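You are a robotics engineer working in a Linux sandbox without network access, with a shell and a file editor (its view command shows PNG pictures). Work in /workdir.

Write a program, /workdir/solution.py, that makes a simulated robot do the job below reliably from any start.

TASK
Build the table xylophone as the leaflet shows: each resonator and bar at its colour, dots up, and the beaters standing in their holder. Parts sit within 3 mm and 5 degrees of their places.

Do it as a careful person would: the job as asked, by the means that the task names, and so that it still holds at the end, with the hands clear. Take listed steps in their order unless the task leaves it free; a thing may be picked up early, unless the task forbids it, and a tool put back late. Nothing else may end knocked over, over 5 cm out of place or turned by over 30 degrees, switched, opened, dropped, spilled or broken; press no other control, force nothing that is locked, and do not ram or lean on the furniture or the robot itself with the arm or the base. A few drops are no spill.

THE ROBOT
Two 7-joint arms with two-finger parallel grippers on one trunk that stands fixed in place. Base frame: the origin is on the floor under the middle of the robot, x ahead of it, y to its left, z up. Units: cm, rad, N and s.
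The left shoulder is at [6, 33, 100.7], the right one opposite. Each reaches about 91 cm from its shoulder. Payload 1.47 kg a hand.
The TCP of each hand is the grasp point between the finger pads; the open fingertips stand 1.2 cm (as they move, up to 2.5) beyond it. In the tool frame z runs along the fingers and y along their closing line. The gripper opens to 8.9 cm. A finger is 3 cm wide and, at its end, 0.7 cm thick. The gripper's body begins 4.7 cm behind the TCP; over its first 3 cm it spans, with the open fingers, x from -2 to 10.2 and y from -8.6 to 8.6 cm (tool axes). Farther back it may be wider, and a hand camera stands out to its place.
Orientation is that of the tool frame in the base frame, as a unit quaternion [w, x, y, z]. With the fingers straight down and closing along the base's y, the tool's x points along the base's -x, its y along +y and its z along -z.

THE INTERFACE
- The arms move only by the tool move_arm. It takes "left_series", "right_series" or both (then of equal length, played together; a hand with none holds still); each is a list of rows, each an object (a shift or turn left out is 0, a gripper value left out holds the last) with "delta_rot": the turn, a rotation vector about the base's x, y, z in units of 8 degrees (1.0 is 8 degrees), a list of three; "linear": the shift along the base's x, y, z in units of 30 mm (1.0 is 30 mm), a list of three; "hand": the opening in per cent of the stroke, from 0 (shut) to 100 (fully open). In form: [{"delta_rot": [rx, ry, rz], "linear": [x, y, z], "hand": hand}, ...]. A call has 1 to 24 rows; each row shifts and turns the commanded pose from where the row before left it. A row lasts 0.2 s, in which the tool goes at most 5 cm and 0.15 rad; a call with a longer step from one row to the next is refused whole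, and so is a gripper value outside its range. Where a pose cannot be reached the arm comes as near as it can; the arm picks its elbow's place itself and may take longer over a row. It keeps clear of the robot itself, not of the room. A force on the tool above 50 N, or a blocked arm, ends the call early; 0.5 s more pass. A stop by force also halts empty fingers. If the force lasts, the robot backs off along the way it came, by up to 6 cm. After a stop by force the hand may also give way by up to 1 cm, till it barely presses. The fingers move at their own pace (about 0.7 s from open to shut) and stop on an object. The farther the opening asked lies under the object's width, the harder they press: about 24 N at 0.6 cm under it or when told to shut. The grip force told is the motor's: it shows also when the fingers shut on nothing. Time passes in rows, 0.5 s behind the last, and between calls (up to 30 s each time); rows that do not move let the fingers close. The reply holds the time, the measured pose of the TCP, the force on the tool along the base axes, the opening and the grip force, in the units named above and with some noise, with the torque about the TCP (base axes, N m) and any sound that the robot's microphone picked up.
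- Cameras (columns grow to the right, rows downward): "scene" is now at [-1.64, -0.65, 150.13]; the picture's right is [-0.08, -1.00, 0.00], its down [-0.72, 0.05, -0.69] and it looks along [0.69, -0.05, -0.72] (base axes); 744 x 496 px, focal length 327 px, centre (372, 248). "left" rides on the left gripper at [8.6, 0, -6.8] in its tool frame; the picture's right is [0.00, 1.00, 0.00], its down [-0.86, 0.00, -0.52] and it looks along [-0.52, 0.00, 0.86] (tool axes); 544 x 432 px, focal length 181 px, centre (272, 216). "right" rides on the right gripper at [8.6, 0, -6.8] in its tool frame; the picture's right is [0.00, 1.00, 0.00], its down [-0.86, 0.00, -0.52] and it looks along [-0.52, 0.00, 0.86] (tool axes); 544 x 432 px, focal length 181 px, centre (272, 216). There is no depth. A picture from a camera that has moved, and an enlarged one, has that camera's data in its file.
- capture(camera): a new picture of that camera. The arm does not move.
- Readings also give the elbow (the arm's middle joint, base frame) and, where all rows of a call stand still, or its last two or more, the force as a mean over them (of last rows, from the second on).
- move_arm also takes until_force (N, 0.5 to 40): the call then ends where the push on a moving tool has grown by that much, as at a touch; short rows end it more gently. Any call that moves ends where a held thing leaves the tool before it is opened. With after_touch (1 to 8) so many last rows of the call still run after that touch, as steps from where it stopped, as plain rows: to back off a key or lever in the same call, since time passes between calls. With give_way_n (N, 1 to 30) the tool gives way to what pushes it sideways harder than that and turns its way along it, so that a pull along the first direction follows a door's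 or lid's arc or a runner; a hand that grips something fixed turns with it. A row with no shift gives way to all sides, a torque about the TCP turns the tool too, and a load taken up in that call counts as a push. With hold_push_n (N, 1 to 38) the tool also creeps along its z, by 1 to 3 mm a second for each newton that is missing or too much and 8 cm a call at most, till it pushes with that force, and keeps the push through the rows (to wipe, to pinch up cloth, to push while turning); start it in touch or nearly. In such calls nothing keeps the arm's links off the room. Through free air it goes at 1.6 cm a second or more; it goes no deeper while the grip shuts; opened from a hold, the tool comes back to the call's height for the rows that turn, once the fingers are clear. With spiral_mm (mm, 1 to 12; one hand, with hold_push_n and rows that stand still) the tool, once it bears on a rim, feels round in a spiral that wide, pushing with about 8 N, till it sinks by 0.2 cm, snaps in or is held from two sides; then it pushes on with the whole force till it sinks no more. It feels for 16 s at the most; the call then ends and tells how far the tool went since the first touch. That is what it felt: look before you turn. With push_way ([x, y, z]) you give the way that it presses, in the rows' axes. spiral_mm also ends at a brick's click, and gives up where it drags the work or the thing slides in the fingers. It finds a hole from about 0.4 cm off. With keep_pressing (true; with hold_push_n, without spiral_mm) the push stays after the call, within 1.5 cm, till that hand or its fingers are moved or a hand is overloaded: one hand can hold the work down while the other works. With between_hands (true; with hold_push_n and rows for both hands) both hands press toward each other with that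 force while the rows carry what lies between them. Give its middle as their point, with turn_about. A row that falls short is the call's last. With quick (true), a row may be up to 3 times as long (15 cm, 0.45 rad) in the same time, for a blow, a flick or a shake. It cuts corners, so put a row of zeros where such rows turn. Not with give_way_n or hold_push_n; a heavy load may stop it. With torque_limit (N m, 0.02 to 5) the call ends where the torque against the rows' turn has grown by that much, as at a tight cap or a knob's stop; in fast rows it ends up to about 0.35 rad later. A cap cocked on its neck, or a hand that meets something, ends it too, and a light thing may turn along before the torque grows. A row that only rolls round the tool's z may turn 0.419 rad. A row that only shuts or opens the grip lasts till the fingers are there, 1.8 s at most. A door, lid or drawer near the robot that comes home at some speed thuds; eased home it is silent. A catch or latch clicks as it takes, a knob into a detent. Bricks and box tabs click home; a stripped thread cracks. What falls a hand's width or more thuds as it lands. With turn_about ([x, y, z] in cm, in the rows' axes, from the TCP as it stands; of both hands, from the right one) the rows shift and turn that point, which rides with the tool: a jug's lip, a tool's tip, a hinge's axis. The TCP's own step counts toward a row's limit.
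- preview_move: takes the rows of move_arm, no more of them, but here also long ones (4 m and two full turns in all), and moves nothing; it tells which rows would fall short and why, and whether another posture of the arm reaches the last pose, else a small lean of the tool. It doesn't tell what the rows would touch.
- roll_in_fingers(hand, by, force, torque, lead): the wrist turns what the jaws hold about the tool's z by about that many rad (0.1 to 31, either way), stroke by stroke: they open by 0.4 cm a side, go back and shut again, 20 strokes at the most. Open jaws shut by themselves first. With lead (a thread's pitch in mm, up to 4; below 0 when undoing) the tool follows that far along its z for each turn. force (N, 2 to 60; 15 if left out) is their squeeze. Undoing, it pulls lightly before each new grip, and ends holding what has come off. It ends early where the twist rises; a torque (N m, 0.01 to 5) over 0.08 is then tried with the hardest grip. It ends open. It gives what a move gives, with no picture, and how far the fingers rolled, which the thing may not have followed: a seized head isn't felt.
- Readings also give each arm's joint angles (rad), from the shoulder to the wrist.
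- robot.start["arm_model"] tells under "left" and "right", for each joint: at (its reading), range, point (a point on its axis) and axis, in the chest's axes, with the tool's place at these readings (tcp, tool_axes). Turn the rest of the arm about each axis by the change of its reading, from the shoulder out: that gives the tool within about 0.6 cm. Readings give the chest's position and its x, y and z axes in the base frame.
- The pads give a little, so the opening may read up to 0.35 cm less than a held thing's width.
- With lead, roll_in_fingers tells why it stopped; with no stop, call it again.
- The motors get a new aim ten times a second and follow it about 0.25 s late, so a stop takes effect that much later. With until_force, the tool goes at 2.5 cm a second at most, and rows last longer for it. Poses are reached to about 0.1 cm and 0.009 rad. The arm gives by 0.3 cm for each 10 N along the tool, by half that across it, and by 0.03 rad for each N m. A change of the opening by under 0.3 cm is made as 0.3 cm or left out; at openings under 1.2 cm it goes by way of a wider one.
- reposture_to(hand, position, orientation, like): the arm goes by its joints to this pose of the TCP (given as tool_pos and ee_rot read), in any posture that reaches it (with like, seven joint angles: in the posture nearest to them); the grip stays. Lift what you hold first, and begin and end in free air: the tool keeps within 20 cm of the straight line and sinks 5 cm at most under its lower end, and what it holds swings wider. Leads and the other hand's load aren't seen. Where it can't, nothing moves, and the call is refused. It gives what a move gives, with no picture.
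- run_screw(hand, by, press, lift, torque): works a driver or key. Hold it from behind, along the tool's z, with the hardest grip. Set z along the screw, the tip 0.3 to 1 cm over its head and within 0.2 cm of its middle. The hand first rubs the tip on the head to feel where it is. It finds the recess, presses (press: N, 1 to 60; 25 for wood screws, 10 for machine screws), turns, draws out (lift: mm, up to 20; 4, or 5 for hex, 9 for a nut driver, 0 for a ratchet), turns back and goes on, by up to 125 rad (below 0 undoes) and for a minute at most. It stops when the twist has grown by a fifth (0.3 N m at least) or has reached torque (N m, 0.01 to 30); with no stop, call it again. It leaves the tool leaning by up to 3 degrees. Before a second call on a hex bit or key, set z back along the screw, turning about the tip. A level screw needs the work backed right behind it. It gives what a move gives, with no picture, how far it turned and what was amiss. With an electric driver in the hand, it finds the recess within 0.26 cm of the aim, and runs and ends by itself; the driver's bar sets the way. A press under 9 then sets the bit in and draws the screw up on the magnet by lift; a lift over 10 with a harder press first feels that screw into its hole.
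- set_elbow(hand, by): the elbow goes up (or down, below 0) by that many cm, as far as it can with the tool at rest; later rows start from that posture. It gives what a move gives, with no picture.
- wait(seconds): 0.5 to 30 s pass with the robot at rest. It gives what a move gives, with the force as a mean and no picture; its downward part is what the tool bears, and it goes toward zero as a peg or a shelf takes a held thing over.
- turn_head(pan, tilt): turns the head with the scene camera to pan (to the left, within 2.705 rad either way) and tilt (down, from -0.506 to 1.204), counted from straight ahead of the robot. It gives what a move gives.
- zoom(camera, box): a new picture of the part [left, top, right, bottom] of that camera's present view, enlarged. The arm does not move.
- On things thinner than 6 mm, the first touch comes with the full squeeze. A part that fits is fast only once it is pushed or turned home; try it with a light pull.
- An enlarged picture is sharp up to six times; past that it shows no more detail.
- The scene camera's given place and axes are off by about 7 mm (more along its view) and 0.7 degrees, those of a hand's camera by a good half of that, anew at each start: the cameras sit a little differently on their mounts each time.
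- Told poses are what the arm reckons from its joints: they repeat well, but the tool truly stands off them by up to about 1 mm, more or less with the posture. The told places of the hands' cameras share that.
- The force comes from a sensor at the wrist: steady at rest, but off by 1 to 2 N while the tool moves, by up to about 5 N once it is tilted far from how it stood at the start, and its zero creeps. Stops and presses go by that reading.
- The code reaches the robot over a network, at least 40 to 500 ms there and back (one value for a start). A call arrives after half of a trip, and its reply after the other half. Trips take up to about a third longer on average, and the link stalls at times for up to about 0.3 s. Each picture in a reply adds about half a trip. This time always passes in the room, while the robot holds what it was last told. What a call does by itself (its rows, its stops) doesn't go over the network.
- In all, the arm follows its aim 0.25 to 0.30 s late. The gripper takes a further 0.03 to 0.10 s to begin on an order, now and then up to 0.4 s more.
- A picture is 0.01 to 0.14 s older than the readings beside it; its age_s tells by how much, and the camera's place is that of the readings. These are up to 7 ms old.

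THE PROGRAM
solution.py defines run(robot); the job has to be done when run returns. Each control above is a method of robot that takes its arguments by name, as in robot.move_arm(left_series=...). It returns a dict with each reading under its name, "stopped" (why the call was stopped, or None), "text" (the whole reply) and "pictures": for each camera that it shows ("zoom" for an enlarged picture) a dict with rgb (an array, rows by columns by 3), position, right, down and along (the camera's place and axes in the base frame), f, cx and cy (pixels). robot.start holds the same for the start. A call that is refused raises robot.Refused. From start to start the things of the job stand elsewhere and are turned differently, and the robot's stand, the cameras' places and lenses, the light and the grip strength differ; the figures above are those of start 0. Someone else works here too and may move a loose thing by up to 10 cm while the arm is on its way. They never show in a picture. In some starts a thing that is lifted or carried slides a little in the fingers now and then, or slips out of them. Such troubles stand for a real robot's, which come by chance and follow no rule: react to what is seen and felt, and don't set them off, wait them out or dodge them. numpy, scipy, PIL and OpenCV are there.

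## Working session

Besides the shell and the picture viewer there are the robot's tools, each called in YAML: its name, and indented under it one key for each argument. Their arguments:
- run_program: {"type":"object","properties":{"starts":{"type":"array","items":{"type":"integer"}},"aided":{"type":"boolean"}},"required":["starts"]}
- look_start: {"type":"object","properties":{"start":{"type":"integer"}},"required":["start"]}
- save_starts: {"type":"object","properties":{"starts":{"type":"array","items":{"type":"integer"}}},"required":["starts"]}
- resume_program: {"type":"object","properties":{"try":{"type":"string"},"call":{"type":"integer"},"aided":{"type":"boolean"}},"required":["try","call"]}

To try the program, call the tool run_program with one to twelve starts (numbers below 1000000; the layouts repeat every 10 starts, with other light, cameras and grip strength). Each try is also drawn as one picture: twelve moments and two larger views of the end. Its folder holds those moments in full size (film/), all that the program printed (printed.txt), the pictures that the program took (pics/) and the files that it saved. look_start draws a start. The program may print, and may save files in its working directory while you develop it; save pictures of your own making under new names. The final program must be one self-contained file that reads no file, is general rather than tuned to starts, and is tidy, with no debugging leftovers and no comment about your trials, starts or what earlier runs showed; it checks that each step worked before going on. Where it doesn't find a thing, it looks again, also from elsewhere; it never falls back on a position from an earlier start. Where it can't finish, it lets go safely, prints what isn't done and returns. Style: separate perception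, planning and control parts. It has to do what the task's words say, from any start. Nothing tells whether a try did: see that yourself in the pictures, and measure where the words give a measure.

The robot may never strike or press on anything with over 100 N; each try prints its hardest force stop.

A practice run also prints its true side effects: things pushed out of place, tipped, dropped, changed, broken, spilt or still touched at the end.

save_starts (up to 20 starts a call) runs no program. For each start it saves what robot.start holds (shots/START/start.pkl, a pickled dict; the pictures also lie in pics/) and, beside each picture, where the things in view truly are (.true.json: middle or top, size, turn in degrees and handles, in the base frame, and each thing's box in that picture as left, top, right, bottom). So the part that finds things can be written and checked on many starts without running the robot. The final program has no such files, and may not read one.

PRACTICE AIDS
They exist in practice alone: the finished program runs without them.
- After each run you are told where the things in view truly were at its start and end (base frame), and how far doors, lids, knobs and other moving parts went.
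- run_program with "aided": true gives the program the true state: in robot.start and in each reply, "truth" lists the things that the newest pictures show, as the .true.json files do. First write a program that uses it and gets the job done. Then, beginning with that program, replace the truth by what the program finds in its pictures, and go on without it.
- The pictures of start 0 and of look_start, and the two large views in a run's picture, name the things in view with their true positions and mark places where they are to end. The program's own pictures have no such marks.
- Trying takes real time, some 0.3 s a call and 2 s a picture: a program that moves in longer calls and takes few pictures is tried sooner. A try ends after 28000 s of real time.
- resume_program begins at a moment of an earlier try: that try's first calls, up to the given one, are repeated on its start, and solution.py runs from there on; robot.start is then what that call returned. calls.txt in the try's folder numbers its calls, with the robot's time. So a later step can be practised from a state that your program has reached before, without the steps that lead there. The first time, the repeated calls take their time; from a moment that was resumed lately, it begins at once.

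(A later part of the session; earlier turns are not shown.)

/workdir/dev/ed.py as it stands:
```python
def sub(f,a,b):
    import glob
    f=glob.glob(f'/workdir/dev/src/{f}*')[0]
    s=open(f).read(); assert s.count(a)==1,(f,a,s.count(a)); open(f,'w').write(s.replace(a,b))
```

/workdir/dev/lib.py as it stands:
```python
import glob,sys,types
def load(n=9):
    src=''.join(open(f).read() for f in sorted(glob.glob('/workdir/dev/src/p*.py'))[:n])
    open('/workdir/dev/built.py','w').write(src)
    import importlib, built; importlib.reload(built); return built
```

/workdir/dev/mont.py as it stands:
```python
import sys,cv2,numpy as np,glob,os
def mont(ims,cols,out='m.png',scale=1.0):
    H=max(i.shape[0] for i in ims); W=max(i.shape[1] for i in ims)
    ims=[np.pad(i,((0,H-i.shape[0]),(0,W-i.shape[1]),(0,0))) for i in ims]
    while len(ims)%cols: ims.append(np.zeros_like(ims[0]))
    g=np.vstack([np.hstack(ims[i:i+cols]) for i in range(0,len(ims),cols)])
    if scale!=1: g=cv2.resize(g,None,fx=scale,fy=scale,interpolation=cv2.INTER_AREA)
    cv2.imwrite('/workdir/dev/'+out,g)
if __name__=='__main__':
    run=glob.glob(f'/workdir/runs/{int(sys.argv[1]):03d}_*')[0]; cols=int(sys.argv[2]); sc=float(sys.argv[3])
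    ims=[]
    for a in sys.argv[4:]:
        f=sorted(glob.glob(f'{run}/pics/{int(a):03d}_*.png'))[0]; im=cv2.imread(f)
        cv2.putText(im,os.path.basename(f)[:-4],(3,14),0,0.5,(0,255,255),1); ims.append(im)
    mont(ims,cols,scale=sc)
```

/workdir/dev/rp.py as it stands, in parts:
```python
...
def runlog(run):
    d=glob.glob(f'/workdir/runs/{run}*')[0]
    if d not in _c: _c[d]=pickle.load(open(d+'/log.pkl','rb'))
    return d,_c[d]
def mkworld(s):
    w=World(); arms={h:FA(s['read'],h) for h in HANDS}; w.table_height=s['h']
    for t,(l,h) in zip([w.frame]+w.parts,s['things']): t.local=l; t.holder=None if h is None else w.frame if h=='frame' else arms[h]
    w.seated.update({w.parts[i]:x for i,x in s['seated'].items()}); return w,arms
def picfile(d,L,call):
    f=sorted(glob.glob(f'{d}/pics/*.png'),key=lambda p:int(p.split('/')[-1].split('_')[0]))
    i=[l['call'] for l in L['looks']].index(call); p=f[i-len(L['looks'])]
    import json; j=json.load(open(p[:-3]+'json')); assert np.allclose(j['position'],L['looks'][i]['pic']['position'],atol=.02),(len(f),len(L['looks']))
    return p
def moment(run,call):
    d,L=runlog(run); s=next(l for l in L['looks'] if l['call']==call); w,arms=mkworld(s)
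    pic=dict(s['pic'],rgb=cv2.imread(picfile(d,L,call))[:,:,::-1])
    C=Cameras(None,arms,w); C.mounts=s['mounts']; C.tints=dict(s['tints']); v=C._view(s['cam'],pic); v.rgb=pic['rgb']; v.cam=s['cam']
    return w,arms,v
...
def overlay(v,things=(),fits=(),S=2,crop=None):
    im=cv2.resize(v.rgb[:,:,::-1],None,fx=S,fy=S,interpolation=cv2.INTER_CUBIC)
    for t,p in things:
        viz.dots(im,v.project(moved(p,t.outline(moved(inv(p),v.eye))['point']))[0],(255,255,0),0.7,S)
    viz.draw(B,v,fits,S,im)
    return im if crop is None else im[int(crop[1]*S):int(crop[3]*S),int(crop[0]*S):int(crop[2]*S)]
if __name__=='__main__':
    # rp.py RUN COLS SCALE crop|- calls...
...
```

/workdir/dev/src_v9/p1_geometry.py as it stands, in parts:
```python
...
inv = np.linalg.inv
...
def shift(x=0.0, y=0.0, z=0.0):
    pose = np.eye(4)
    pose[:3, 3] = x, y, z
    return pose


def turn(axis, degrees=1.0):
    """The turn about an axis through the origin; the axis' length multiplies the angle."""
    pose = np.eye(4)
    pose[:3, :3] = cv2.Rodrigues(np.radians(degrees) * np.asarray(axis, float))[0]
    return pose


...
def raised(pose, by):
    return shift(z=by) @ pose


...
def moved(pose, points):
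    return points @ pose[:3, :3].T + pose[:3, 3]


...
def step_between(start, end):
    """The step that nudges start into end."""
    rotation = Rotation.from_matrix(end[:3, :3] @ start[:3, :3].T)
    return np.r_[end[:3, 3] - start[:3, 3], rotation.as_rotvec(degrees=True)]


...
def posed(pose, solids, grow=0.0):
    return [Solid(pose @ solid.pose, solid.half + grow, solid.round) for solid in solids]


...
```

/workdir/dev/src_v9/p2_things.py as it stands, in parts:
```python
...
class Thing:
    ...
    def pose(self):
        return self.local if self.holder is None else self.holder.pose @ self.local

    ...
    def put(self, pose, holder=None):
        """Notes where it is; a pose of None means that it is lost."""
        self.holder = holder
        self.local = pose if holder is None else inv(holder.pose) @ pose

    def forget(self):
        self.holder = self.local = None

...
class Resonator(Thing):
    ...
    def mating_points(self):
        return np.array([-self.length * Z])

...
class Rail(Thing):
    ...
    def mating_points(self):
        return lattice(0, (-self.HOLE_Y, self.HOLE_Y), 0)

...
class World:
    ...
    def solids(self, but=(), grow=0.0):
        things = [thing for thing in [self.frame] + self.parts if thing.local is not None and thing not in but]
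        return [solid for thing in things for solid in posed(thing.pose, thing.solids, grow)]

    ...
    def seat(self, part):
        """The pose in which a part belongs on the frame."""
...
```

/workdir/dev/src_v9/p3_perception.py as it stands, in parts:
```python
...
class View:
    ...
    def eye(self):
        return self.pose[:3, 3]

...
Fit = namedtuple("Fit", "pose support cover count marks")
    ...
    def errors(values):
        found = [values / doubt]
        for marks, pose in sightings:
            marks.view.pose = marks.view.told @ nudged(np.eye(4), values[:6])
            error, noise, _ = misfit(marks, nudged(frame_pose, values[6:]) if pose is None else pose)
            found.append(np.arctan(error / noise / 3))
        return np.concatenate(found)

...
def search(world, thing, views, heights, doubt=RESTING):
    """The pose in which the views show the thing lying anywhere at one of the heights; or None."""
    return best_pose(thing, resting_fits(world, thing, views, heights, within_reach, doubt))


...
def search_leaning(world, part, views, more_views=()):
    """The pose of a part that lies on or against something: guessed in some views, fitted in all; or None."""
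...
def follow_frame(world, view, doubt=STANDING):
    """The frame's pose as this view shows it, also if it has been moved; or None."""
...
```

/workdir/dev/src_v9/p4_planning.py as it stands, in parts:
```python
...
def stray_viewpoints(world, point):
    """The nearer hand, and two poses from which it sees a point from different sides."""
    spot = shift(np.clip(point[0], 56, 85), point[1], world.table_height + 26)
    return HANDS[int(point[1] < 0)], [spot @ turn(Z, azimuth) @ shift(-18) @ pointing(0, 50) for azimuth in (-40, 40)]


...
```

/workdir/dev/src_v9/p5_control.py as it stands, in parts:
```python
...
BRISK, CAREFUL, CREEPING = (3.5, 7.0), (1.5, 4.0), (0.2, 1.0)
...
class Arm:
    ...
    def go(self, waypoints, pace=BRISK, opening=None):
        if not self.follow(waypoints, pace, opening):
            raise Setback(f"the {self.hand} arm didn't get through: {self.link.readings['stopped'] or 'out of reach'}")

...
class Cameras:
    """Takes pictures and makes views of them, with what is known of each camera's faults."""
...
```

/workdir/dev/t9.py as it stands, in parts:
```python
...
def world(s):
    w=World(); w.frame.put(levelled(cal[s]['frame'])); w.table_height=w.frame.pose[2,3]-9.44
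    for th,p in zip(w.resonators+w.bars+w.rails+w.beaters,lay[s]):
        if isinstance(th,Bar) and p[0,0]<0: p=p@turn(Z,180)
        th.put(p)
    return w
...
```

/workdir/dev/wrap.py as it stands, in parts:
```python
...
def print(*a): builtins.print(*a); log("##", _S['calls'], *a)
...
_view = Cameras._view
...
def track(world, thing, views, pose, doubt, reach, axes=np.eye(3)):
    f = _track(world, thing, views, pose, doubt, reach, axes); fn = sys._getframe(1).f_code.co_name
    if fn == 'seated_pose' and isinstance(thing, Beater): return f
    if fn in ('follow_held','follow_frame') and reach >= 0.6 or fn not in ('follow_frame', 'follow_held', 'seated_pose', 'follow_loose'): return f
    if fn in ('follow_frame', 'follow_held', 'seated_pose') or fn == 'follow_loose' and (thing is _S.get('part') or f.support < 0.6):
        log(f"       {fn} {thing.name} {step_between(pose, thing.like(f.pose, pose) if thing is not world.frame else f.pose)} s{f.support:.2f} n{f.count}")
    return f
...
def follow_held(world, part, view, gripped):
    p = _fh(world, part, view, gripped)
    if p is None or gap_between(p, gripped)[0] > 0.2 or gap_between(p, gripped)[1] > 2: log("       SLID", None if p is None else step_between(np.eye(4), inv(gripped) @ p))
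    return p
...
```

```bash
cd /workdir/dev; export OMP_NUM_THREADS=1; sed -n '/pink bar/,/beater 1 /p' ../runs/032_start86/out.txt | cut -c1-170 | head -40; cat > t58.py <<'E'
from rp import *
import json
d,L=runlog('032_start86')
c0=max(c for c,s in L['states'].items() if len(s['seated'])==17)
looks=[l for l in L['looks'] if l['call']>c0 and l['things'][18][1]=='right']
s=looks[0]; w,arms=mkworld(s); arm=arms['right']
told=lambda j: (lambda T:(T.__setitem__((slice(0,3),slice(0,3)),Rotation.from_matrix(np.c_[j['right'],j['down'],j['along']]).as_matrix()),T)[1])(shift(*j['position']))
K=inv(arm.pose)@told(s['pic'])
def fview(n,width,w=w):
    p='/workdir/runs/031_start86/pics/'+n; j=json.load(open(p+'.json')); j['rgb']=cv2.imread(p+'.png')[:,:,::-1]
    cam='right' if 'right' in n else 'scene'
    if cam=='right': arm.pose=told(j)@inv(K); arm.width=width
    C=Cameras(None,arms,w); C.mounts=s['mounts']; C.tints=dict(s['tints']); v=C._view(cam,j); v.rgb=j['rgb']; return v
bar=w.bars[7]
if __name__=='__main__':
    print(bar.name,bar.holder,arm.width); g=bar.local; ims=[]
    for n in ('522_right','528_right'):
        v=fview(n,3.1); w.frame.put(follow_frame(w,v)); seat=w.seat(bar)
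        f=track(w,bar,[v],arm.pose@g,bar.held_doubt,.4,(arm.pose@g)[:3,:3]); p=follow_held(w,bar,[v],arm.pose@g)
        print(n,arm.pose[:3,3],f"s{f.support:.2f} n{f.count}",step_between(arm.pose@g,p),moved(p,bar.mating_points())-moved(seat,bar.mating_points()))
        ims.append(overlay(v,[(bar,p)],[f],S=4,crop=(200,160,340,360)))
        for tilt in range(-16,17,4):
            tcp=moved(inv(g),np.array([0,0,1.]))
            P=arm.pose@g@shift(*tcp)@turn(Y,tilt)@shift(*-tcp)
            f=track(w,bar,[v],P,np.array(bar.held_doubt),.4,P[:3,:3]); print('  ',tilt,f"s{f.support:.2f} n{f.count}",step_between(arm.pose@g,f.pose))
        if n[:3]=='522': g=inv(arm.pose)@p
    mont(ims,2)
E
python3 t58.py
```

```text
== 454 cpu37 pink bar right c0.5/0.0  pick [ 74.27 -31.89  77.16] az3.3 p55.9 r0.0 o4.5 place [ 77.93 -13.21  88.75] az2.0 p55.3 r0.2
 455 t769 move l n11 [ 60.    -9.17 106.09] az1.8 p55.2 r0.2 w3.6 F[-0.8, -0.5, 0.2]   
 456 t773 repo l n0 [ 38.06  56.   108.  ] az-0.2 p45.2 r-0.1 w3.6 F[-0.7, -0.6, 0.1]   
 457 t777 repo r n0 [ 59.94 -31.86 106.11] az3.3 p56.1 r0.1 w3.6 F[0.2, 0.4, 1.0]   
 458 t780 move r n11 [ 74.33 -31.93  86.15] az3.6 p55.9 r-0.3 w4.52 F[0.1, 0.6, 0.9]   
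 459 look right
       follow_loose pink bar [ 0.02 -0.01  0.   -0.    0.01 -0.25] s0.95 n159
 460 t782 move r n6 [ 74.26 -31.93  79.67] az3.1 p55.7 r-0.3 w4.52 F[0.0, 0.4, 1.0]   
 461 look right
       follow_loose pink bar [ 0.   -0.02 -0.01 -0.    0.01 -0.05] s0.93 n153
 462 t783 move r n2 [ 74.26 -31.93  79.68] az3.1 p55.7 r-0.3 w4.52 F[0.1, 0.4, 1.1]   
 463 t785 move r n8 [ 74.27 -31.97  77.09] az3.1 p55.7 r-0.3 w4.52 F[0.0, 0.8, 0.9] G  
 464 t786 move r n1 [ 74.28 -31.98  77.1 ] az3.1 p55.7 r-0.3 w3.2 F[-0.3, 0.8, 0.7]   
 465 t788 move r n3 [ 74.31 -31.98  79.14] az3.1 p55.7 r-0.3 w3.2 F[-0.2, 0.3, 0.4]   
 466 t791 move r n14 [ 77.97 -13.13  92.18] az2.1 p55.1 r0.1 w3.2 F[-0.3, 0.2, 0.1]   
 467 look right
       follow_held pink bar [-0.01  0.02 -0.04 -0.02  0.3  -0.06] s0.75 n80
       follow_frame frame [ 0.05  0.12  0.16 -0.09 -0.11  0.15] s0.83 n537
 468 t793 move r n2 [ 77.98 -13.15  91.4 ] az2.1 p55.8 r-0.3 w3.2 F[-0.2, 0.4, 0.1]   
 469 t796 move r n14 [ 78.   -13.18  88.87] az2.0 p55.8 r-0.2 w3.2 F[-0.5, -2.1, 1.1] G  
 470 look right
       follow_held pink bar [-0.04 -0.   -0.02  0.02 -0.1  -0.05] s0.75 n81
 471 t798 move r n1 [ 77.95 -13.11  88.87] az1.8 p55.8 r-0.1 w3.6 F[0.1, -0.7, 1.2]   
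 472 t799 move r n5 [ 77.92 -13.11  93.87] az2.0 p55.8 r-0.2 w3.6 F[0.0, 0.5, 0.8]   
 473 look right
       follow_frame frame [-0.02  0.02  0.17  0.02  0.09  0.02] s0.80 n600
       seated_pose pink bar [-0.02 -0.07 -0.   -0.    0.04 -0.34] s0.90 n113
== 473 cpu38 beater 1 right c1.6/0.0  pick [ 59.6  -23.37  77.12] az-60.6 p41.9 r0.2 o3.2 place [ 80.78 -19.98  87.51] az16.8 p45.8 r0.1
       seated_pose pink bar [-0.04 -0.07 -0.01  0.    0.04 -0.05] s0.94 n151
       seated_pose beater 1 [-0.24 -0.19 -0.08  0.39 -0.69 -0.07]
pink bar <rp.FA object at 0x7f6a7f432e90> 3.2
522_right [ 77.87 -13.12  92.18] s0.78 n86 [ 0.02  0.02 -0.44 -0.02  1.5  -0.03] [[-0.04  0.04  3.05]
 [-0.04 -0.1   2.92]]
   -16 s0.52 n51 [  0.01   0.04  -0.54   0.32 -14.73   0.23]
   -12 s0.68 n75 [ 0.03  0.03 -0.67  0.19 -8.8   0.13]
   -8 s0.71 n79 [ 0.02  0.03 -0.52  0.15 -6.94  0.12]
   -4 s0.66 n74 [ 0.01  0.04 -0.38  0.11 -4.95  0.17]
   0 s0.78 n86 [ 0.02  0.02 -0.44 -0.02  1.5  -0.03]
   4 s0.79 n87 [ 0.01  0.02 -0.33 -0.07  2.8  -0.  ]
   8 s0.75 n80 [ 0.    0.01 -0.18 -0.14  6.   -0.09]
   12 s0.70 n70 [-0.02  0.02 -0.08 -0.23 10.11 -0.16]
   16 s0.67 n68 [-0.04  0.01  0.01 -0.32 14.28 -0.22]
528_right [ 77.94 -13.11  90.4 ] s0.62 n60 [ 0.11  0.01 -0.44 -0.04  1.69 -0.03] [[ 0.16  0.13  0.88]
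 [ 0.17 -0.05  0.71]]
   -16 s0.54 n46 [  0.07   0.02  -0.33   0.31 -15.88   0.25]
   -12 s0.41 n36 [  0.1    0.03  -0.08   0.24 -12.28   0.2 ]
   -8 s0.43 n35 [ 0.09  0.02  0.17  0.19 -9.62  0.17]
   -4 s0.59 n55 [ 0.1   0.01 -0.46  0.05 -2.84  0.08]
   0 s0.62 n60 [ 0.11  0.01 -0.44 -0.04  1.69 -0.03]
   4 s0.66 n69 [ 0.11  0.01 -0.39 -0.11  5.31 -0.09]
   8 s0.74 n78 [ 0.09  0.01 -0.27 -0.21 10.47 -0.22]
   12 s0.75 n80 [ 0.07  0.   -0.16 -0.25 12.   -0.23]
   16 s0.73 n73 [ 0.04  0.   -0.02 -0.3  14.59 -0.23]
```

View /workdir/dev/m.png

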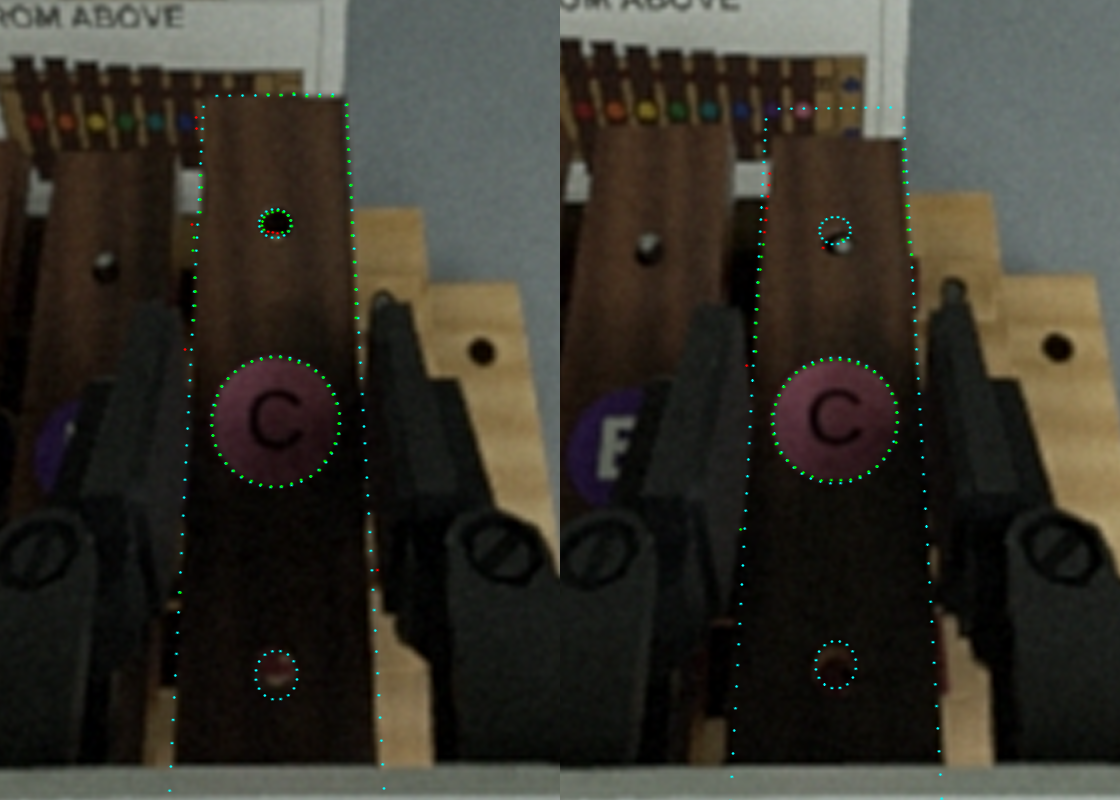

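```bash
cd /workdir/dev; export OMP_NUM_THREADS=1; cat > t59.py <<'E'
from t58 import *
bar.forget()
V=[fview(n,0) for n in ('538_zoom','539_zoom','540_zoom')]
w.frame.put(follow_frame(w,V[0]))
p=search(w,bar,V,[w.table_height]); print(p)
if p is not None:
    bar.put(p); m=moved(p,bar.middle); print(stray_viewpoints(w,m))
    ims=[overlay(v,[(bar,p)],S=0.8) for v in V]; mont(ims,2); bar.forget()
H=[fview(n,3.6) for n in ('531_right','533_right')]
t=time.time(); p=search_leaning(w,bar,V,H); print(p,time.time()-t)
E
python3 t59.py
```

```text
[[ 0.42  0.    0.91 98.94]
 [ 0.91  0.   -0.42  4.07]
 [-0.    1.   -0.   75.74]
 [ 0.    0.    0.    1.  ]]
('left', [array([[  0.49,  -0.64,   0.59,  71.21],
       [ -0.41,  -0.77,  -0.49,  15.93],
       [  0.77,   0.  ,  -0.64, 100.14],
       [  0.  ,   0.  ,   0.  ,   1.  ]]), array([[  0.49,   0.64,   0.59,  71.21],
       [  0.41,  -0.77,   0.49,  -7.21],
       [  0.77,   0.  ,  -0.64, 100.14],
       [  0.  ,   0.  ,   0.  ,   1.  ]])])
[[  0.98  -0.02   0.19  79.32]
 [  0.01   1.     0.02 -13.04]
 [ -0.19  -0.02   0.98  88.26]
 [  0.     0.     0.     1.  ]] 101.92160701751709
```

View /workdir/dev/m.png

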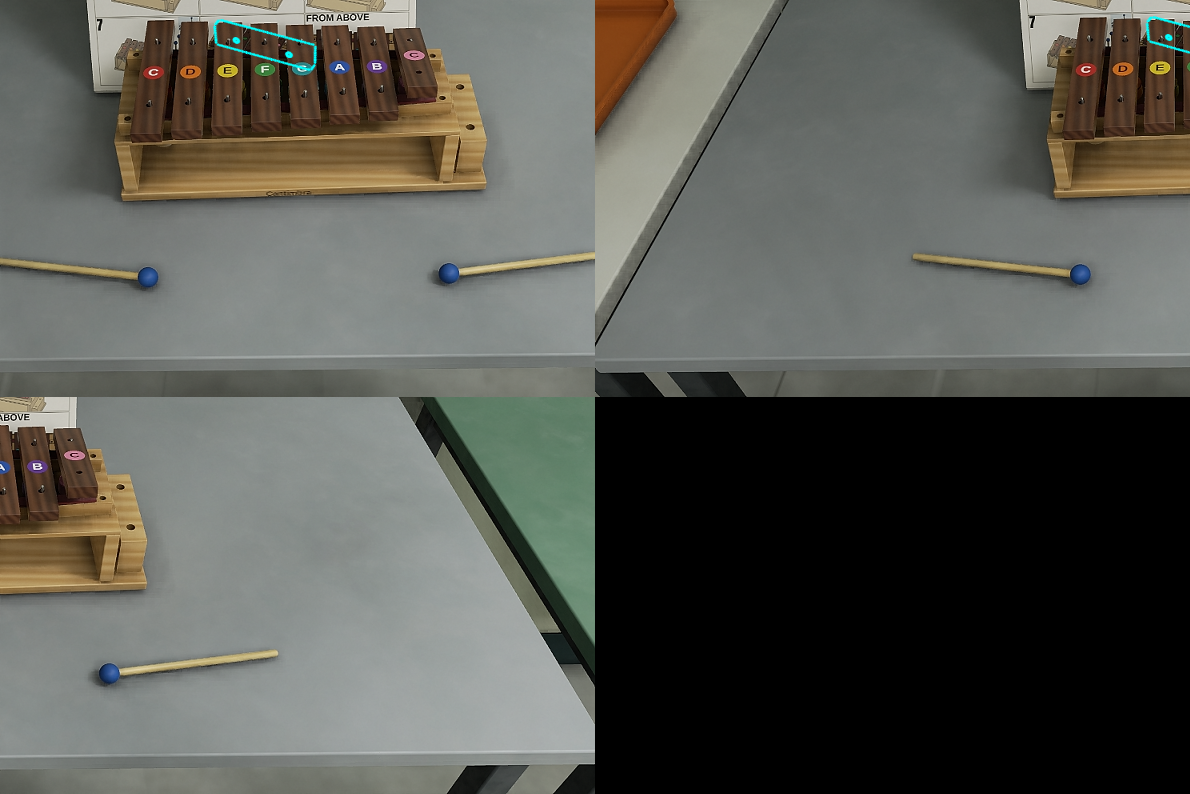

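```bash
cd /workdir/dev; export OMP_NUM_THREADS=1; cat > t60.py <<'E'
# follow_held regression: first fit vs. multi-start, on logged looks
from rp import *
import re
R=[]
for d in sorted(sum([glob.glob(f'/workdir/runs/{r}*') for r in sys.argv[2:]],[])):
    r=d.split('/')[-1]; d,L=runlog(r); txt=open(d+'/out.txt').read().split('\n'); prev=''
    for i,l in enumerate(txt):
        m=re.match(r' *(\d+) look (left|right)',l)
        if not m or 'follow_held' not in txt[i+1]: continue
        c=int(m[1]); w,a,v=moment(r,c); part=next((p for p in w.parts if p.holder is a[m[2]]),None)
        if part is None or v.focal>300: continue
        g=part.pose; axes,doubt=g[:3,:3],np.array(part.held_doubt)
        fit=track(w,part,[v],g,doubt,.4,axes)
        if fit.marks[0].sought<20: continue
        starts=[g@shift(0,0,z)@turn(Y,t*doubt[4]) for z,t in product((0,-0.5),(-8,-4,0,4,8))]
        fits=[track(w,part,[v],p,doubt*(2,1,2,1,3,1),.6,axes) for p in starts]
        b=max(fits,key=lambda o:o.count*o.support)
        R.append((r,c,type(part).__name__,' G ' in txt[i-1],'force on the tool' in txt[i-1],fit.support,fit.count,b.support,b.count,step_between(np.eye(4),inv(fit.pose)@b.pose)))
pickle.dump(R,open(sys.argv[1],'wb'))
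E
(timeout 560 python3 t60.py t60_a.pkl 030 032 &  timeout 560 python3 t60.py t60_b.pkl 029; wait); python3 - <<'E'
import pickle,numpy as np
np.set_printoptions(precision=2,suppress=True,linewidth=200)
R=pickle.load(open('t60_a.pkl','rb'))+pickle.load(open('t60_b.pkl','rb'))
for k in ('Resonator','Rail','Bar','Beater'):
    S=[r for r in R if r[2]==k]; print(k,len(S),'support',np.percentile([r[5] for r in S],[0,1,5,50]),'gain',np.percentile([r[7]*r[8]/max(r[5]*r[6],1e-6) for r in S],[50,95,99,100]))
for r in R:
    g=r[7]*r[8]/max(r[5]*r[6],1e-6)
    if g>1.17: print(r[:5],f"{r[5]:.2f} {r[6]} -> {r[7]:.2f} {r[8]} g{g:.2f}",r[9])
E
```

```text
Resonator 487 support [0.45 0.52 0.64 0.82] gain [1.06 1.27 1.44 1.81]
Rail 114 support [0.58 0.61 0.64 0.7 ] gain [1.08 1.23 1.31 1.36]
Bar 398 support [0.68 0.71 0.77 0.86] gain [1.02 1.07 1.13 1.49]
Beater 149 support [0.8  0.81 0.84 0.97] gain [1.08 1.23 1.44 1.46]
('030_start70', 83, 'Resonator', False, False) 0.84 80 -> 0.93 88 g1.21 [ 0.02 -0.01 -0.22 -0.    0.31  0.  ]
('030_start70', 235, 'Rail', False, False) 0.67 138 -> 0.76 154 g1.26 [ 0.04 -0.04 -0.08 -0.26 -0.62 -0.08]
('030_start71', 81, 'Resonator', False, False) 0.75 66 -> 0.90 79 g1.43 [ 0.04 -0.01 -0.32 -0.01  0.05 -0.  ]
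('030_start71', 83, 'Resonator', False, False) 0.78 69 -> 0.84 76 g1.20 [ 0.05 -0.   -0.31 -0.    1.88 -0.  ]
('030_start71', 245, 'Rail', False, False) 0.61 114 -> 0.78 112 g1.25 [ 0.21  0.02 -0.71  0.01 -3.39  0.06]
('030_start71', 248, 'Rail', True, False) 0.62 117 -> 0.80 106 g1.17 [ 0.27  0.   -0.82 -0.03 -4.51  0.09]
('030_start71', 530, 'Beater', False, False) 0.90 35 -> 0.97 38 g1.18 [ 0.   -0.   -0.51 -0.11  2.2  -0.  ]
('030_start73', 69, 'Resonator', True, False) 0.76 66 -> 0.83 73 g1.21 [-0.01 -0.02 -0.25 -0.01 -1.95 -0.  ]
('030_start73', 129, 'Resonator', False, False) 0.80 72 -> 0.88 79 g1.20 [ 0.01 -0.01 -0.24 -0.   -2.06 -0.  ]
('030_start73', 161, 'Resonator', True, False) 0.82 68 -> 0.90 75 g1.22 [ 0.01 -0.02 -0.24 -0.   -0.25 -0.  ]
('030_start73', 220, 'Rail', False, False) 0.65 126 -> 0.70 139 g1.19 [ 0.02  0.01 -0.   -0.02 -0.51 -0.01]
('030_start73', 487, 'Beater', True, False) 0.82 28 -> 0.94 31 g1.26 [ 0.   -0.   -0.5   0.03  3.54  0.  ]
('030_start74', 232, 'Rail', False, False) 0.73 152 -> 0.81 165 g1.20 [ 0.03 -0.   -0.01  0.02 -0.55 -0.01]
('030_start74', 506, 'Beater', False, False) 0.91 31 -> 0.95 37 g1.24 [-0.01  0.   -0.51  0.   -0.61  0.  ]
('030_start74', 514, 'Beater', True, False) 0.80 16 -> 0.86 18 g1.21 [0.01 0.   0.   0.1  3.72 0.  ]
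('030_start75', 38, 'Resonator', False, False) 0.78 69 -> 0.91 80 g1.36 [-0.    0.01 -0.14  0.   -4.34 -0.  ]
('030_start75', 242, 'Rail', False, False) 0.68 144 -> 0.75 157 g1.20 [ 0.03  0.02  0.   -0.06 -0.87  0.02]
('030_start75', 245, 'Rail', True, False) 0.70 135 -> 0.85 131 g1.17 [ 0.19 -0.01 -0.61  0.08 -3.05 -0.01]
('030_start76', 45, 'Resonator', True, False) 0.89 81 -> 0.98 90 g1.22 [-0.01 -0.01 -0.19 -0.01 -1.92 -0.  ]
('030_start76', 64, 'Resonator', True, False) 0.70 62 -> 0.77 67 g1.18 [-0.01 -0.01 -0.23 -0.01 -3.76  0.  ]
('030_start76', 185, 'Resonator', True, False) 0.79 73 -> 0.90 83 g1.29 [-0.01 -0.01 -0.03 -0.01 -4.11 -0.  ]
('030_start76', 253, 'Resonator', False, False) 0.47 37 -> 0.61 51 g1.81 [ 0.27 -0.02 -0.11  0.14 -2.82 -0.  ]
('030_start76', 271, 'Resonator', False, False) 0.75 76 -> 0.87 81 g1.23 [-0.01 -0.   -0.04 -0.02 -2.78  0.  ]
('030_start76', 277, 'Resonator', True, True) 0.83 85 -> 0.92 94 g1.22 [-0.01  0.   -0.03 -0.01 -2.84  0.  ]
('030_start76', 279, 'Resonator', False, False) 0.75 74 -> 0.91 91 g1.50 [ 0.03 -0.01 -0.22 -0.02 -2.66  0.  ]
('030_start76', 324, 'Rail', True, False) 0.68 131 -> 0.75 144 g1.23 [ 0.06  0.02  0.01 -0.03 -1.27  0.01]
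('030_start76', 593, 'Beater', True, False) 0.83 20 -> 0.96 25 g1.44 [ 0.04  0.01 -0.51 -0.02  6.27 -0.  ]
('030_start77', 81, 'Resonator', False, False) 0.78 69 -> 0.91 80 g1.34 [ 0.01 -0.   -0.06  0.    2.01 -0.  ]
('030_start77', 110, 'Resonator', True, False) 0.83 76 -> 0.90 83 g1.19 [-0.01  0.   -0.04 -0.   -2.17  0.  ]
('030_start77', 212, 'Rail', True, False) 0.67 118 -> 0.84 125 g1.32 [ 0.08  0.04 -0.33 -0.09 -1.01  0.02]
('030_start77', 238, 'Rail', True, False) 0.66 126 -> 0.81 125 g1.22 [ 0.13 -0.01 -0.59  0.18 -1.95  0.08]
('030_start77', 466, 'Beater', False, False) 0.82 46 -> 0.89 50 g1.18 [-0.06  0.01 -0.47 -0.02 -1.44  0.  ]
('030_start77', 497, 'Beater', True, True) 0.88 50 -> 0.98 64 g1.44 [ 0.06 -0.   -0.5   0.06  6.06  0.  ]
('030_start78', 128, 'Resonator', False, False) 0.83 72 -> 0.90 79 g1.19 [ 0.02 -0.02 -0.24 -0.   -0.3   0.  ]
('030_start78', 216, 'Rail', True, False) 0.69 126 -> 0.88 122 g1.24 [ 0.18 -0.07 -0.61 -0.01 -2.99 -0.01]
('030_start78', 233, 'Rail', False, False) 0.67 142 -> 0.75 155 g1.21 [-0.    0.07  0.   -0.14 -0.38 -0.07]
('030_start78', 235, 'Rail', False, False) 0.72 141 -> 0.78 155 g1.19 [ 0.05  0.01 -0.   -0.   -1.05  0.07]
('030_start78', 477, 'Beater', True, False) 0.93 37 -> 0.96 43 g1.20 [ 0.07  0.01  0.04 -0.07  6.01 -0.  ]
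('030_start79', 64, 'Resonator', True, False) 0.70 65 -> 0.83 77 g1.40 [ 0.03 -0.   -0.26 -0.    1.51 -0.  ]
('030_start79', 108, 'Resonator', True, False) 0.69 60 -> 0.76 65 g1.19 [ 0.04  0.01 -0.24 -0.    3.36  0.  ]
('030_start79', 150, 'Resonator', True, False) 0.66 61 -> 0.82 75 g1.51 [ 0.02 -0.01 -0.28 -0.   -0.26 -0.  ]
('030_start79', 219, 'Rail', True, False) 0.58 116 -> 0.63 128 g1.19 [ 0.   -0.    0.    0.    0.   -0.01]
('030_start79', 237, 'Rail', False, False) 0.61 125 -> 0.67 136 g1.18 [ 0.   -0.    0.    0.   -0.03  0.02]
('030_start79', 409, 'Bar', True, True) 0.68 83 -> 0.80 105 g1.49 [-0.07 -0.01  0.26 -0.    9.02  0.31]
('030_start79', 473, 'Beater', False, False) 0.88 45 -> 0.93 54 g1.27 [-0.12 -0.02 -0.5   0.05 -2.42  0.01]
('030_start79', 508, 'Beater', False, False) 0.91 31 -> 1.00 34 g1.20 [-0.   -0.   -0.07 -0.05 -1.89  0.  ]
('032_start86', 65, 'Resonator', True, False) 0.77 67 -> 0.84 73 g1.19 [-0.01 -0.01 -0.26 -0.01 -2.    0.  ]
('032_start86', 488, 'Beater', False, False) 0.96 54 -> 1.00 61 g1.17 [ 0.08 -0.01  0.05  0.04  4.31  0.01]
('029_start60', 110, 'Resonator', False, False) 0.88 84 -> 0.96 92 g1.20 [-0.   -0.   -0.07 -0.03 -2.4   0.  ]
('029_start60', 153, 'Resonator', False, False) 0.69 65 -> 0.77 72 g1.24 [-0.01  0.01 -0.31  0.01 -3.8  -0.  ]
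('029_start60', 159, 'Resonator', True, False) 0.68 63 -> 0.78 71 g1.28 [ 0.01  0.   -0.08  0.   -0.09 -0.  ]
('029_start60', 180, 'Resonator', True, False) 0.82 77 -> 0.90 85 g1.22 [ 0.01 -0.01 -0.32 -0.   -1.99 -0.  ]
('029_start60', 198, 'Resonator', False, False) 0.62 54 -> 0.69 59 g1.21 [-0.    0.02 -0.3   0.01 -0.07 -0.  ]
('029_start60', 297, 'Rail', True, False) 0.66 119 -> 0.81 114 g1.17 [ 0.19 -0.02 -0.85  0.05 -3.48  0.01]
('029_start60', 564, 'Beater', False, False) 0.82 33 -> 0.93 38 g1.29 [ 0.01 -0.01 -0.11 -0.03 -2.48 -0.01]
('029_start61', 38, 'Resonator', False, False) 0.84 73 -> 0.91 79 g1.17 [-0.    0.   -0.16 -0.   -4.15 -0.  ]
('029_start61', 61, 'Resonator', False, False) 0.77 66 -> 0.95 83 g1.56 [ 0.04  0.   -0.36 -0.    1.9  -0.  ]
('029_start61', 63, 'Resonator', False, False) 0.80 70 -> 0.95 83 g1.41 [ 0.01 -0.   -0.34 -0.   -2.07  0.  ]
('029_start61', 67, 'Resonator', True, False) 0.78 68 -> 0.86 75 g1.22 [ 0.   -0.01 -0.3  -0.01 -2.29  0.  ]
('029_start61', 84, 'Resonator', False, False) 0.83 78 -> 0.95 90 g1.32 [ 0.06  0.02 -0.35 -0.   -4.9   0.  ]
('029_start61', 86, 'Resonator', False, False) 0.86 82 -> 0.94 89 g1.18 [ 0.06  0.02 -0.3   0.01 -4.89  0.  ]
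('029_start61', 107, 'Resonator', False, False) 0.63 55 -> 0.72 63 g1.31 [-0.   -0.   -0.08 -0.   -4.05 -0.  ]
('029_start61', 112, 'Resonator', True, False) 0.79 69 -> 0.86 75 g1.18 [ 0.02 -0.   -0.05 -0.    4.46 -0.  ]
('029_start62', 60, 'Resonator', False, False) 0.81 74 -> 0.95 86 g1.35 [-0.02  0.   -0.28  0.   -3.94 -0.  ]
('029_start62', 62, 'Resonator', False, False) 0.76 71 -> 0.83 77 g1.18 [ 0.01 -0.   -0.26  0.    1.89  0.  ]
('029_start62', 66, 'Resonator', True, False) 0.66 61 -> 0.75 69 g1.28 [-0.01 -0.01 -0.25 -0.   -3.98 -0.  ]
('029_start62', 89, 'Resonator', True, False) 0.71 65 -> 0.77 70 g1.17 [ 0.02  0.01 -0.03  0.    3.77  0.  ]
('029_start62', 105, 'Resonator', False, False) 0.71 67 -> 0.79 74 g1.22 [ 0.03  0.   -0.24  0.    3.62 -0.  ]
('029_start62', 126, 'Resonator', False, False) 0.45 42 -> 0.52 49 g1.36 [ 0.   -0.01 -0.35  0.   -0.05  0.  ]
('029_start62', 128, 'Resonator', False, False) 0.47 43 -> 0.55 51 g1.39 [-0.    0.   -0.06  0.   -0.05  0.  ]
('029_start62', 131, 'Resonator', True, False) 0.51 47 -> 0.63 57 g1.49 [-0.   -0.02 -0.36 -0.   -3.84 -0.  ]
('029_start62', 170, 'Resonator', True, False) 0.61 53 -> 0.70 61 g1.32 [ 0.    0.01 -0.27  0.   -0.03  0.  ]
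('029_start63', 109, 'Resonator', True, False) 0.88 81 -> 0.96 88 g1.18 [-0.   -0.01 -0.26 -0.01 -3.97  0.  ]
('029_start63', 124, 'Resonator', False, False) 0.89 77 -> 1.00 87 g1.28 [-0.    0.01 -0.12  0.   -4.41  0.  ]
('029_start63', 254, 'Resonator', False, False) 0.83 70 -> 0.92 76 g1.19 [ 0.   -0.02 -0.22 -0.01 -0.19 -0.  ]
('029_start63', 286, 'Rail', True, False) 0.65 125 -> 0.81 120 g1.19 [ 0.09  0.05 -0.57  0.11 -0.67 -0.  ]
('029_start64', 67, 'Resonator', True, False) 0.75 68 -> 0.84 76 g1.25 [-0.01 -0.01 -0.27 -0.01 -1.95  0.  ]
('029_start64', 84, 'Resonator', False, False) 0.82 84 -> 0.94 96 g1.31 [ 0.03  0.   -0.15  0.   -3.38 -0.  ]
('029_start64', 179, 'Resonator', True, False) 0.77 68 -> 0.85 76 g1.24 [-0.01 -0.   -0.01 -0.   -4.11 -0.  ]
('029_start64', 283, 'Beater', False, False) 0.88 57 -> 0.97 62 g1.20 [ 0.04 -0.   -0.48 -0.01  5.37 -0.01]
('029_start64', 466, 'Beater', False, False) 0.89 42 -> 0.94 47 g1.18 [ 0.05 -0.01 -0.5  -0.01  1.85  0.  ]
('029_start64', 493, 'Beater', False, False) 0.90 18 -> 0.91 21 g1.18 [-0.03  0.01 -0.02  0.03 -2.88 -0.  ]
('029_start64', 495, 'Beater', False, False) 0.92 54 -> 1.00 62 g1.25 [-0.04  0.02 -0.42 -0.1   1.46  0.01]
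('029_start65', 85, 'Resonator', False, False) 0.78 71 -> 0.88 81 g1.29 [-0.01 -0.   -0.24 -0.01 -1.92 -0.  ]
('029_start65', 158, 'Resonator', True, False) 0.62 54 -> 0.72 63 g1.36 [-0.    0.02 -0.09  0.   -2.27  0.  ]
('029_start65', 199, 'Resonator', True, False) 0.64 59 -> 0.72 66 g1.25 [-0.01 -0.   -0.04  0.   -4.24  0.  ]
('029_start66', 152, 'Resonator', True, False) 0.90 83 -> 0.98 90 g1.18 [ 0.01 -0.01 -0.15  0.   -0.25 -0.  ]
('029_start67', 80, 'Resonator', False, False) 0.70 61 -> 0.78 68 g1.24 [ 0.01  0.   -0.08  0.    4.16 -0.  ]
('029_start67', 110, 'Resonator', True, False) 0.77 71 -> 0.85 78 g1.21 [ 0.01 -0.03 -0.21 -0.01  1.48  0.  ]
('029_start67', 128, 'Resonator', False, False) 0.48 45 -> 0.52 49 g1.19 [-0.02 -0.02  0.01 -0.   -3.96 -0.  ]
('029_start67', 172, 'Resonator', True, False) 0.68 60 -> 0.75 66 g1.21 [ 0.   -0.01  0.04 -0.   -0.15 -0.  ]
('029_start67', 229, 'Rail', False, False) 0.71 149 -> 0.75 164 g1.17 [ 0.02  0.03  0.   -0.06 -0.78  0.  ]
('029_start67', 465, 'Beater', True, False) 0.80 24 -> 0.97 29 g1.46 [-0.03  0.   -0.5  -0.14  0.28 -0.  ]
('029_start68', 45, 'Resonator', True, False) 0.85 74 -> 0.94 82 g1.23 [-0.   -0.02 -0.26 -0.01 -3.9   0.  ]
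('029_start68', 67, 'Resonator', True, False) 0.77 71 -> 0.85 78 g1.21 [-0.01  0.   -0.18 -0.   -1.84  0.  ]
('029_start68', 111, 'Resonator', True, False) 0.82 71 -> 0.92 80 g1.27 [ 0.01 -0.02 -0.29 -0.01 -4.06  0.  ]
('029_start68', 196, 'Resonator', False, False) 0.75 63 -> 0.82 68 g1.18 [-0.   -0.01 -0.33 -0.01 -3.99  0.  ]
('029_start68', 203, 'Resonator', True, True) 0.77 64 -> 0.84 70 g1.20 [-0.01 -0.   -0.08  0.   -4.39  0.  ]
('029_start68', 224, 'Resonator', False, False) 0.86 86 -> 0.96 96 g1.25 [ 0.   -0.   -0.11 -0.01 -4.18  0.  ]
('029_start68', 226, 'Resonator', False, False) 0.88 88 -> 1.00 100 g1.29 [ 0.04  0.   -0.25 -0.01 -1.56  0.  ]
('029_start68', 231, 'Resonator', True, False) 0.77 76 -> 0.91 92 g1.44 [ 0.06  0.03 -0.31 -0.   -1.7   0.  ]
('029_start68', 247, 'Rail', False, False) 0.68 133 -> 0.75 145 g1.20 [-0.   -0.    0.    0.   -0.34  0.01]
('029_start68', 273, 'Rail', False, False) 0.67 136 -> 0.75 149 g1.22 [ 0.06 -0.02  0.    0.04 -1.7   0.05]
('029_start68', 278, 'Rail', True, False) 0.62 115 -> 0.73 135 g1.36 [ 0.05 -0.01 -0.01  0.03 -1.24  0.05]
('029_start69', 175, 'Resonator', True, False) 0.80 70 -> 0.89 77 g1.22 [-0.    0.01 -0.2   0.   -2.18  0.  ]
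('029_start69', 192, 'Resonator', False, False) 0.77 67 -> 0.83 73 g1.17 [-0.02  0.   -0.22 -0.   -3.82  0.  ]
('029_start69', 232, 'Rail', False, False) 0.65 145 -> 0.74 152 g1.19 [ 0.04  0.04 -0.24 -0.2  -0.11 -0.1 ]
```

```bash
cd /workdir/dev; export OMP_NUM_THREADS=1; grep -n "support \* \|\* other.support\|\.support \*" src/p*; PYTHONPATH=. python3 - <<'E'
from ed import sub
sub('p3','''Fit = namedtuple("Fit", "pose support cover count marks")
''','''class Fit(namedtuple("Fit", "pose support cover count marks")):
    @property
    def weight(self):
        """How much speaks for this fit, against others of the same thing."""
        return self.support * self.count
''')
sub('p3','fits.sort(key=lambda sighting: -sighting[1].support * sighting[1].count)','fits.sort(key=lambda sighting: -sighting[1].weight)')
sub('p3','best = max([best] + fits, key=lambda fit: fit.support * fit.count)','best = max([best] + fits, key=lambda fit: fit.weight)')
sub('p3','key=lambda option: option[0].support * option[0].count)','key=lambda option: option[0].weight)')
sub('p3','''    if fit.support < 0.6:
        starts = [gripped @ shift(x, 0, z) @ turn(Y, tilt * doubt[4])
                  for x, z, tilt in product((-0.6, 0, 0.6), (0, -0.6), (-4, 0, 4))]
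        fits = [track(world, part, views, pose, doubt * (2, 1, 2, 1, 3, 1), 0.6, axes) for pose in starts]
        best = max(fits, key=lambda other: other.count * other.support)
        fit = best''','''
    def best_from(poses):
        fits = [track(world, part, views, pose, doubt * (2, 1, 2, 1, 3, 1), 0.6, axes) for pose in poses]
        return max(fits, key=lambda other: other.weight)

    if isinstance(part, Bar):
        # The long sides of a bar still fit when it has swung about the pads.
        pads = part.holder.pose @ shift(-1, 0, 1)
        best = best_from([pads @ turn(Y, tilt) @ inv(pads) @ gripped for tilt in (-12, -6, 6, 12)])
        fit = best if best.weight > 1.25 * fit.weight else fit
    if fit.support < 0.6:
        best = best_from([gripped @ shift(x, 0, z) @ turn(Y, tilt * doubt[4])
                          for x, z, tilt in product((-0.6, 0, 0.6), (0, -0.6), (-4, 0, 4))])
        fit = best''')
sub('p3','''    others = world.solids([thing], 0.4) + [solid for part in twins for solid in posed(part.pose, part.solids, 1.0)]
''','''    others = world.solids([thing], 0.4) + [solid for part in twins for solid in posed(part.pose, part.solids, 1.0)]
    if thing is not world.frame:
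        others += posed(world.frame.pose, world.frame.leaflet_space)
''')
sub('p6','''            arm.go([raised(arm.aim, hover[2, 3] - arm.pose[2, 3] + 0.3)], CAREFUL)
''','''            rise = max(hover[2, 3] - arm.pose[2, 3] + 0.3, part.entry + 0.45 - errors[:, 2].min())
            arm.go([raised(arm.aim, rise)], CAREFUL)
''')
E
python3 t58.py | grep -A1 _right; python3 t59.py | head -3; sed -n '/^== 393/,/^== 4[12]/p' ../runs/030_start79/out.txt | cut -c1-190 | tail -28
```

```text
src/p3_perception.py:279:    return agreement(view, thing, fit.pose[None])[0] * fit.support * (fit.count > 15 and fit.cover > thing.least_cover)
src/p3_perception.py:337:        merit = fit.support * np.mean([agreement(view, part, fit.pose[None])[0] for view in views])
src/p3_perception.py:346:    fits.sort(key=lambda sighting: -sighting[1].support * sighting[1].count)
src/p3_perception.py:384:        best = max([best] + fits, key=lambda fit: fit.support * fit.count)
src/p3_perception.py:417:        best = max(fits, key=lambda other: other.count * other.support)
src/p3_perception.py:450:    fit, seat = max(zip(fits, seats), key=lambda option: option[0].support * option[0].count)
522_right [ 77.87 -13.12  92.18] s0.78 n86 [ 0.02  0.02 -0.44 -0.02  1.5  -0.03] [[-0.04  0.04  3.05]
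 [-0.04 -0.1   2.92]]
--
528_right [ 77.94 -13.11  90.4 ] s0.62 n60 [ 0.08  0.   -0.21 -0.24 11.67 -0.21] [[-0.03  0.13  1.83]
 [-0.18 -0.08  0.28]]
[[ 0.42  0.    0.91 98.94]
 [ 0.91  0.   -0.42  4.07]
 [-0.    1.   -0.   75.74]
 394 t653 move r n12 [ 60.04   0.33 106.2 ] az8.0 p55.3 r0.3 w3.65 F[-0.6, -0.3, 0.8]   
 395 t656 repo r n0 [ 38.02 -55.99 108.06] az-0.3 p44.9 r0.0 w3.65 F[-0.5, -0.2, 1.1]   
 396 t660 repo l n0 [ 59.99  31.97 106.14] az4.3 p55.9 r-0.1 w3.65 F[-0.8, 1.3, -2.1]   
 397 t663 move l n10 [73.3  32.03 86.16] az4.4 p55.8 r0.0 w4.51 F[-0.6, 1.4, -2.2]   
 398 look left
       follow_loose blue bar [-0.   -0.21 -0.08 -0.    0.   -0.32] s1.00 n197
 399 t665 move l n6 [73.35 31.83 79.56] az4.4 p55.8 r0.0 w4.51 F[-0.6, 1.4, -1.9]   
 400 look left
       follow_loose blue bar [-0.01  0.02 -0.    0.   -0.02  0.06] s0.98 n177
 401 t666 move l n2 [73.34 31.83 79.55] az4.4 p55.8 r0.0 w4.51 F[-0.6, 1.5, -1.9]   
 402 t668 move l n8 [73.35 31.84 77.12] az4.4 p55.8 r0.0 w4.51 F[-0.8, 1.4, -2.0] G  
 403 t670 move l n1 [73.35 31.84 77.13] az4.4 p55.8 r0.0 w3.21 F[-0.9, 1.4, -2.0]   
 404 t671 move l n3 [73.25 31.85 79.17] az4.2 p55.8 r0.0 w3.21 F[-0.8, 1.1, -2.6]   
 405 t675 move l n19 [80.82 -4.08 92.15] az9.3 p56.3 r0.5 w3.21 F[-0.7, 1.5, -2.6]   
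 406 look left
       follow_held blue bar [ 0.04 -0.03 -0.06  0.07 -0.42 -0.04] s0.86 n103
       follow_frame frame [ 0.05 -0.07  0.04 -0.6  -0.31 -0.29] s0.74 n709
 407 t676 move l n2 [80.82 -4.1  91.46] az8.7 p55.7 r0.5 w3.21 F[-0.3, 1.5, -2.9]   
 408 t679 move l n14 [80.96 -4.11 90.12] az8.6 p55.8 r0.5 w3.21 F[2.3, 0.3, -2.7] G stopped in row 10 (left hand): the force on the tool changed by as much as was asked; the commanded pose n
 409 look left
       follow_held blue bar [ 0.08  0.06 -0.43 -0.14  0.82 -0.21] s0.68 n83
       SLID [ 0.09  0.05 -0.43 -0.01  0.84 -0.2 ]
 410 t680 move l n1 [80.84 -4.12 90.21] az9.2 p55.8 r0.5 w3.59 F[-0.6, 1.4, -2.0]   
 411 t682 move l n5 [80.77 -4.14 95.23] az9.2 p55.8 r0.5 w3.59 F[-0.5, 1.3, -2.3]   
 412 look left
       follow_frame frame [-0.    0.    0.02 -0.68 -0.32  0.06] s0.74 n729
       seated_pose blue bar [ 0.04 -0.    0.02  0.   -0.01  0.3 ] s0.59 n87
== 412 cpu33 purple bar left c2.4/0.4  pick [70.02 50.93 77.03] az-28.5 p56.1 r0.1 o4.5 place [80.01 -8.51 88.77] az8.3 p56.2 r0.7
```

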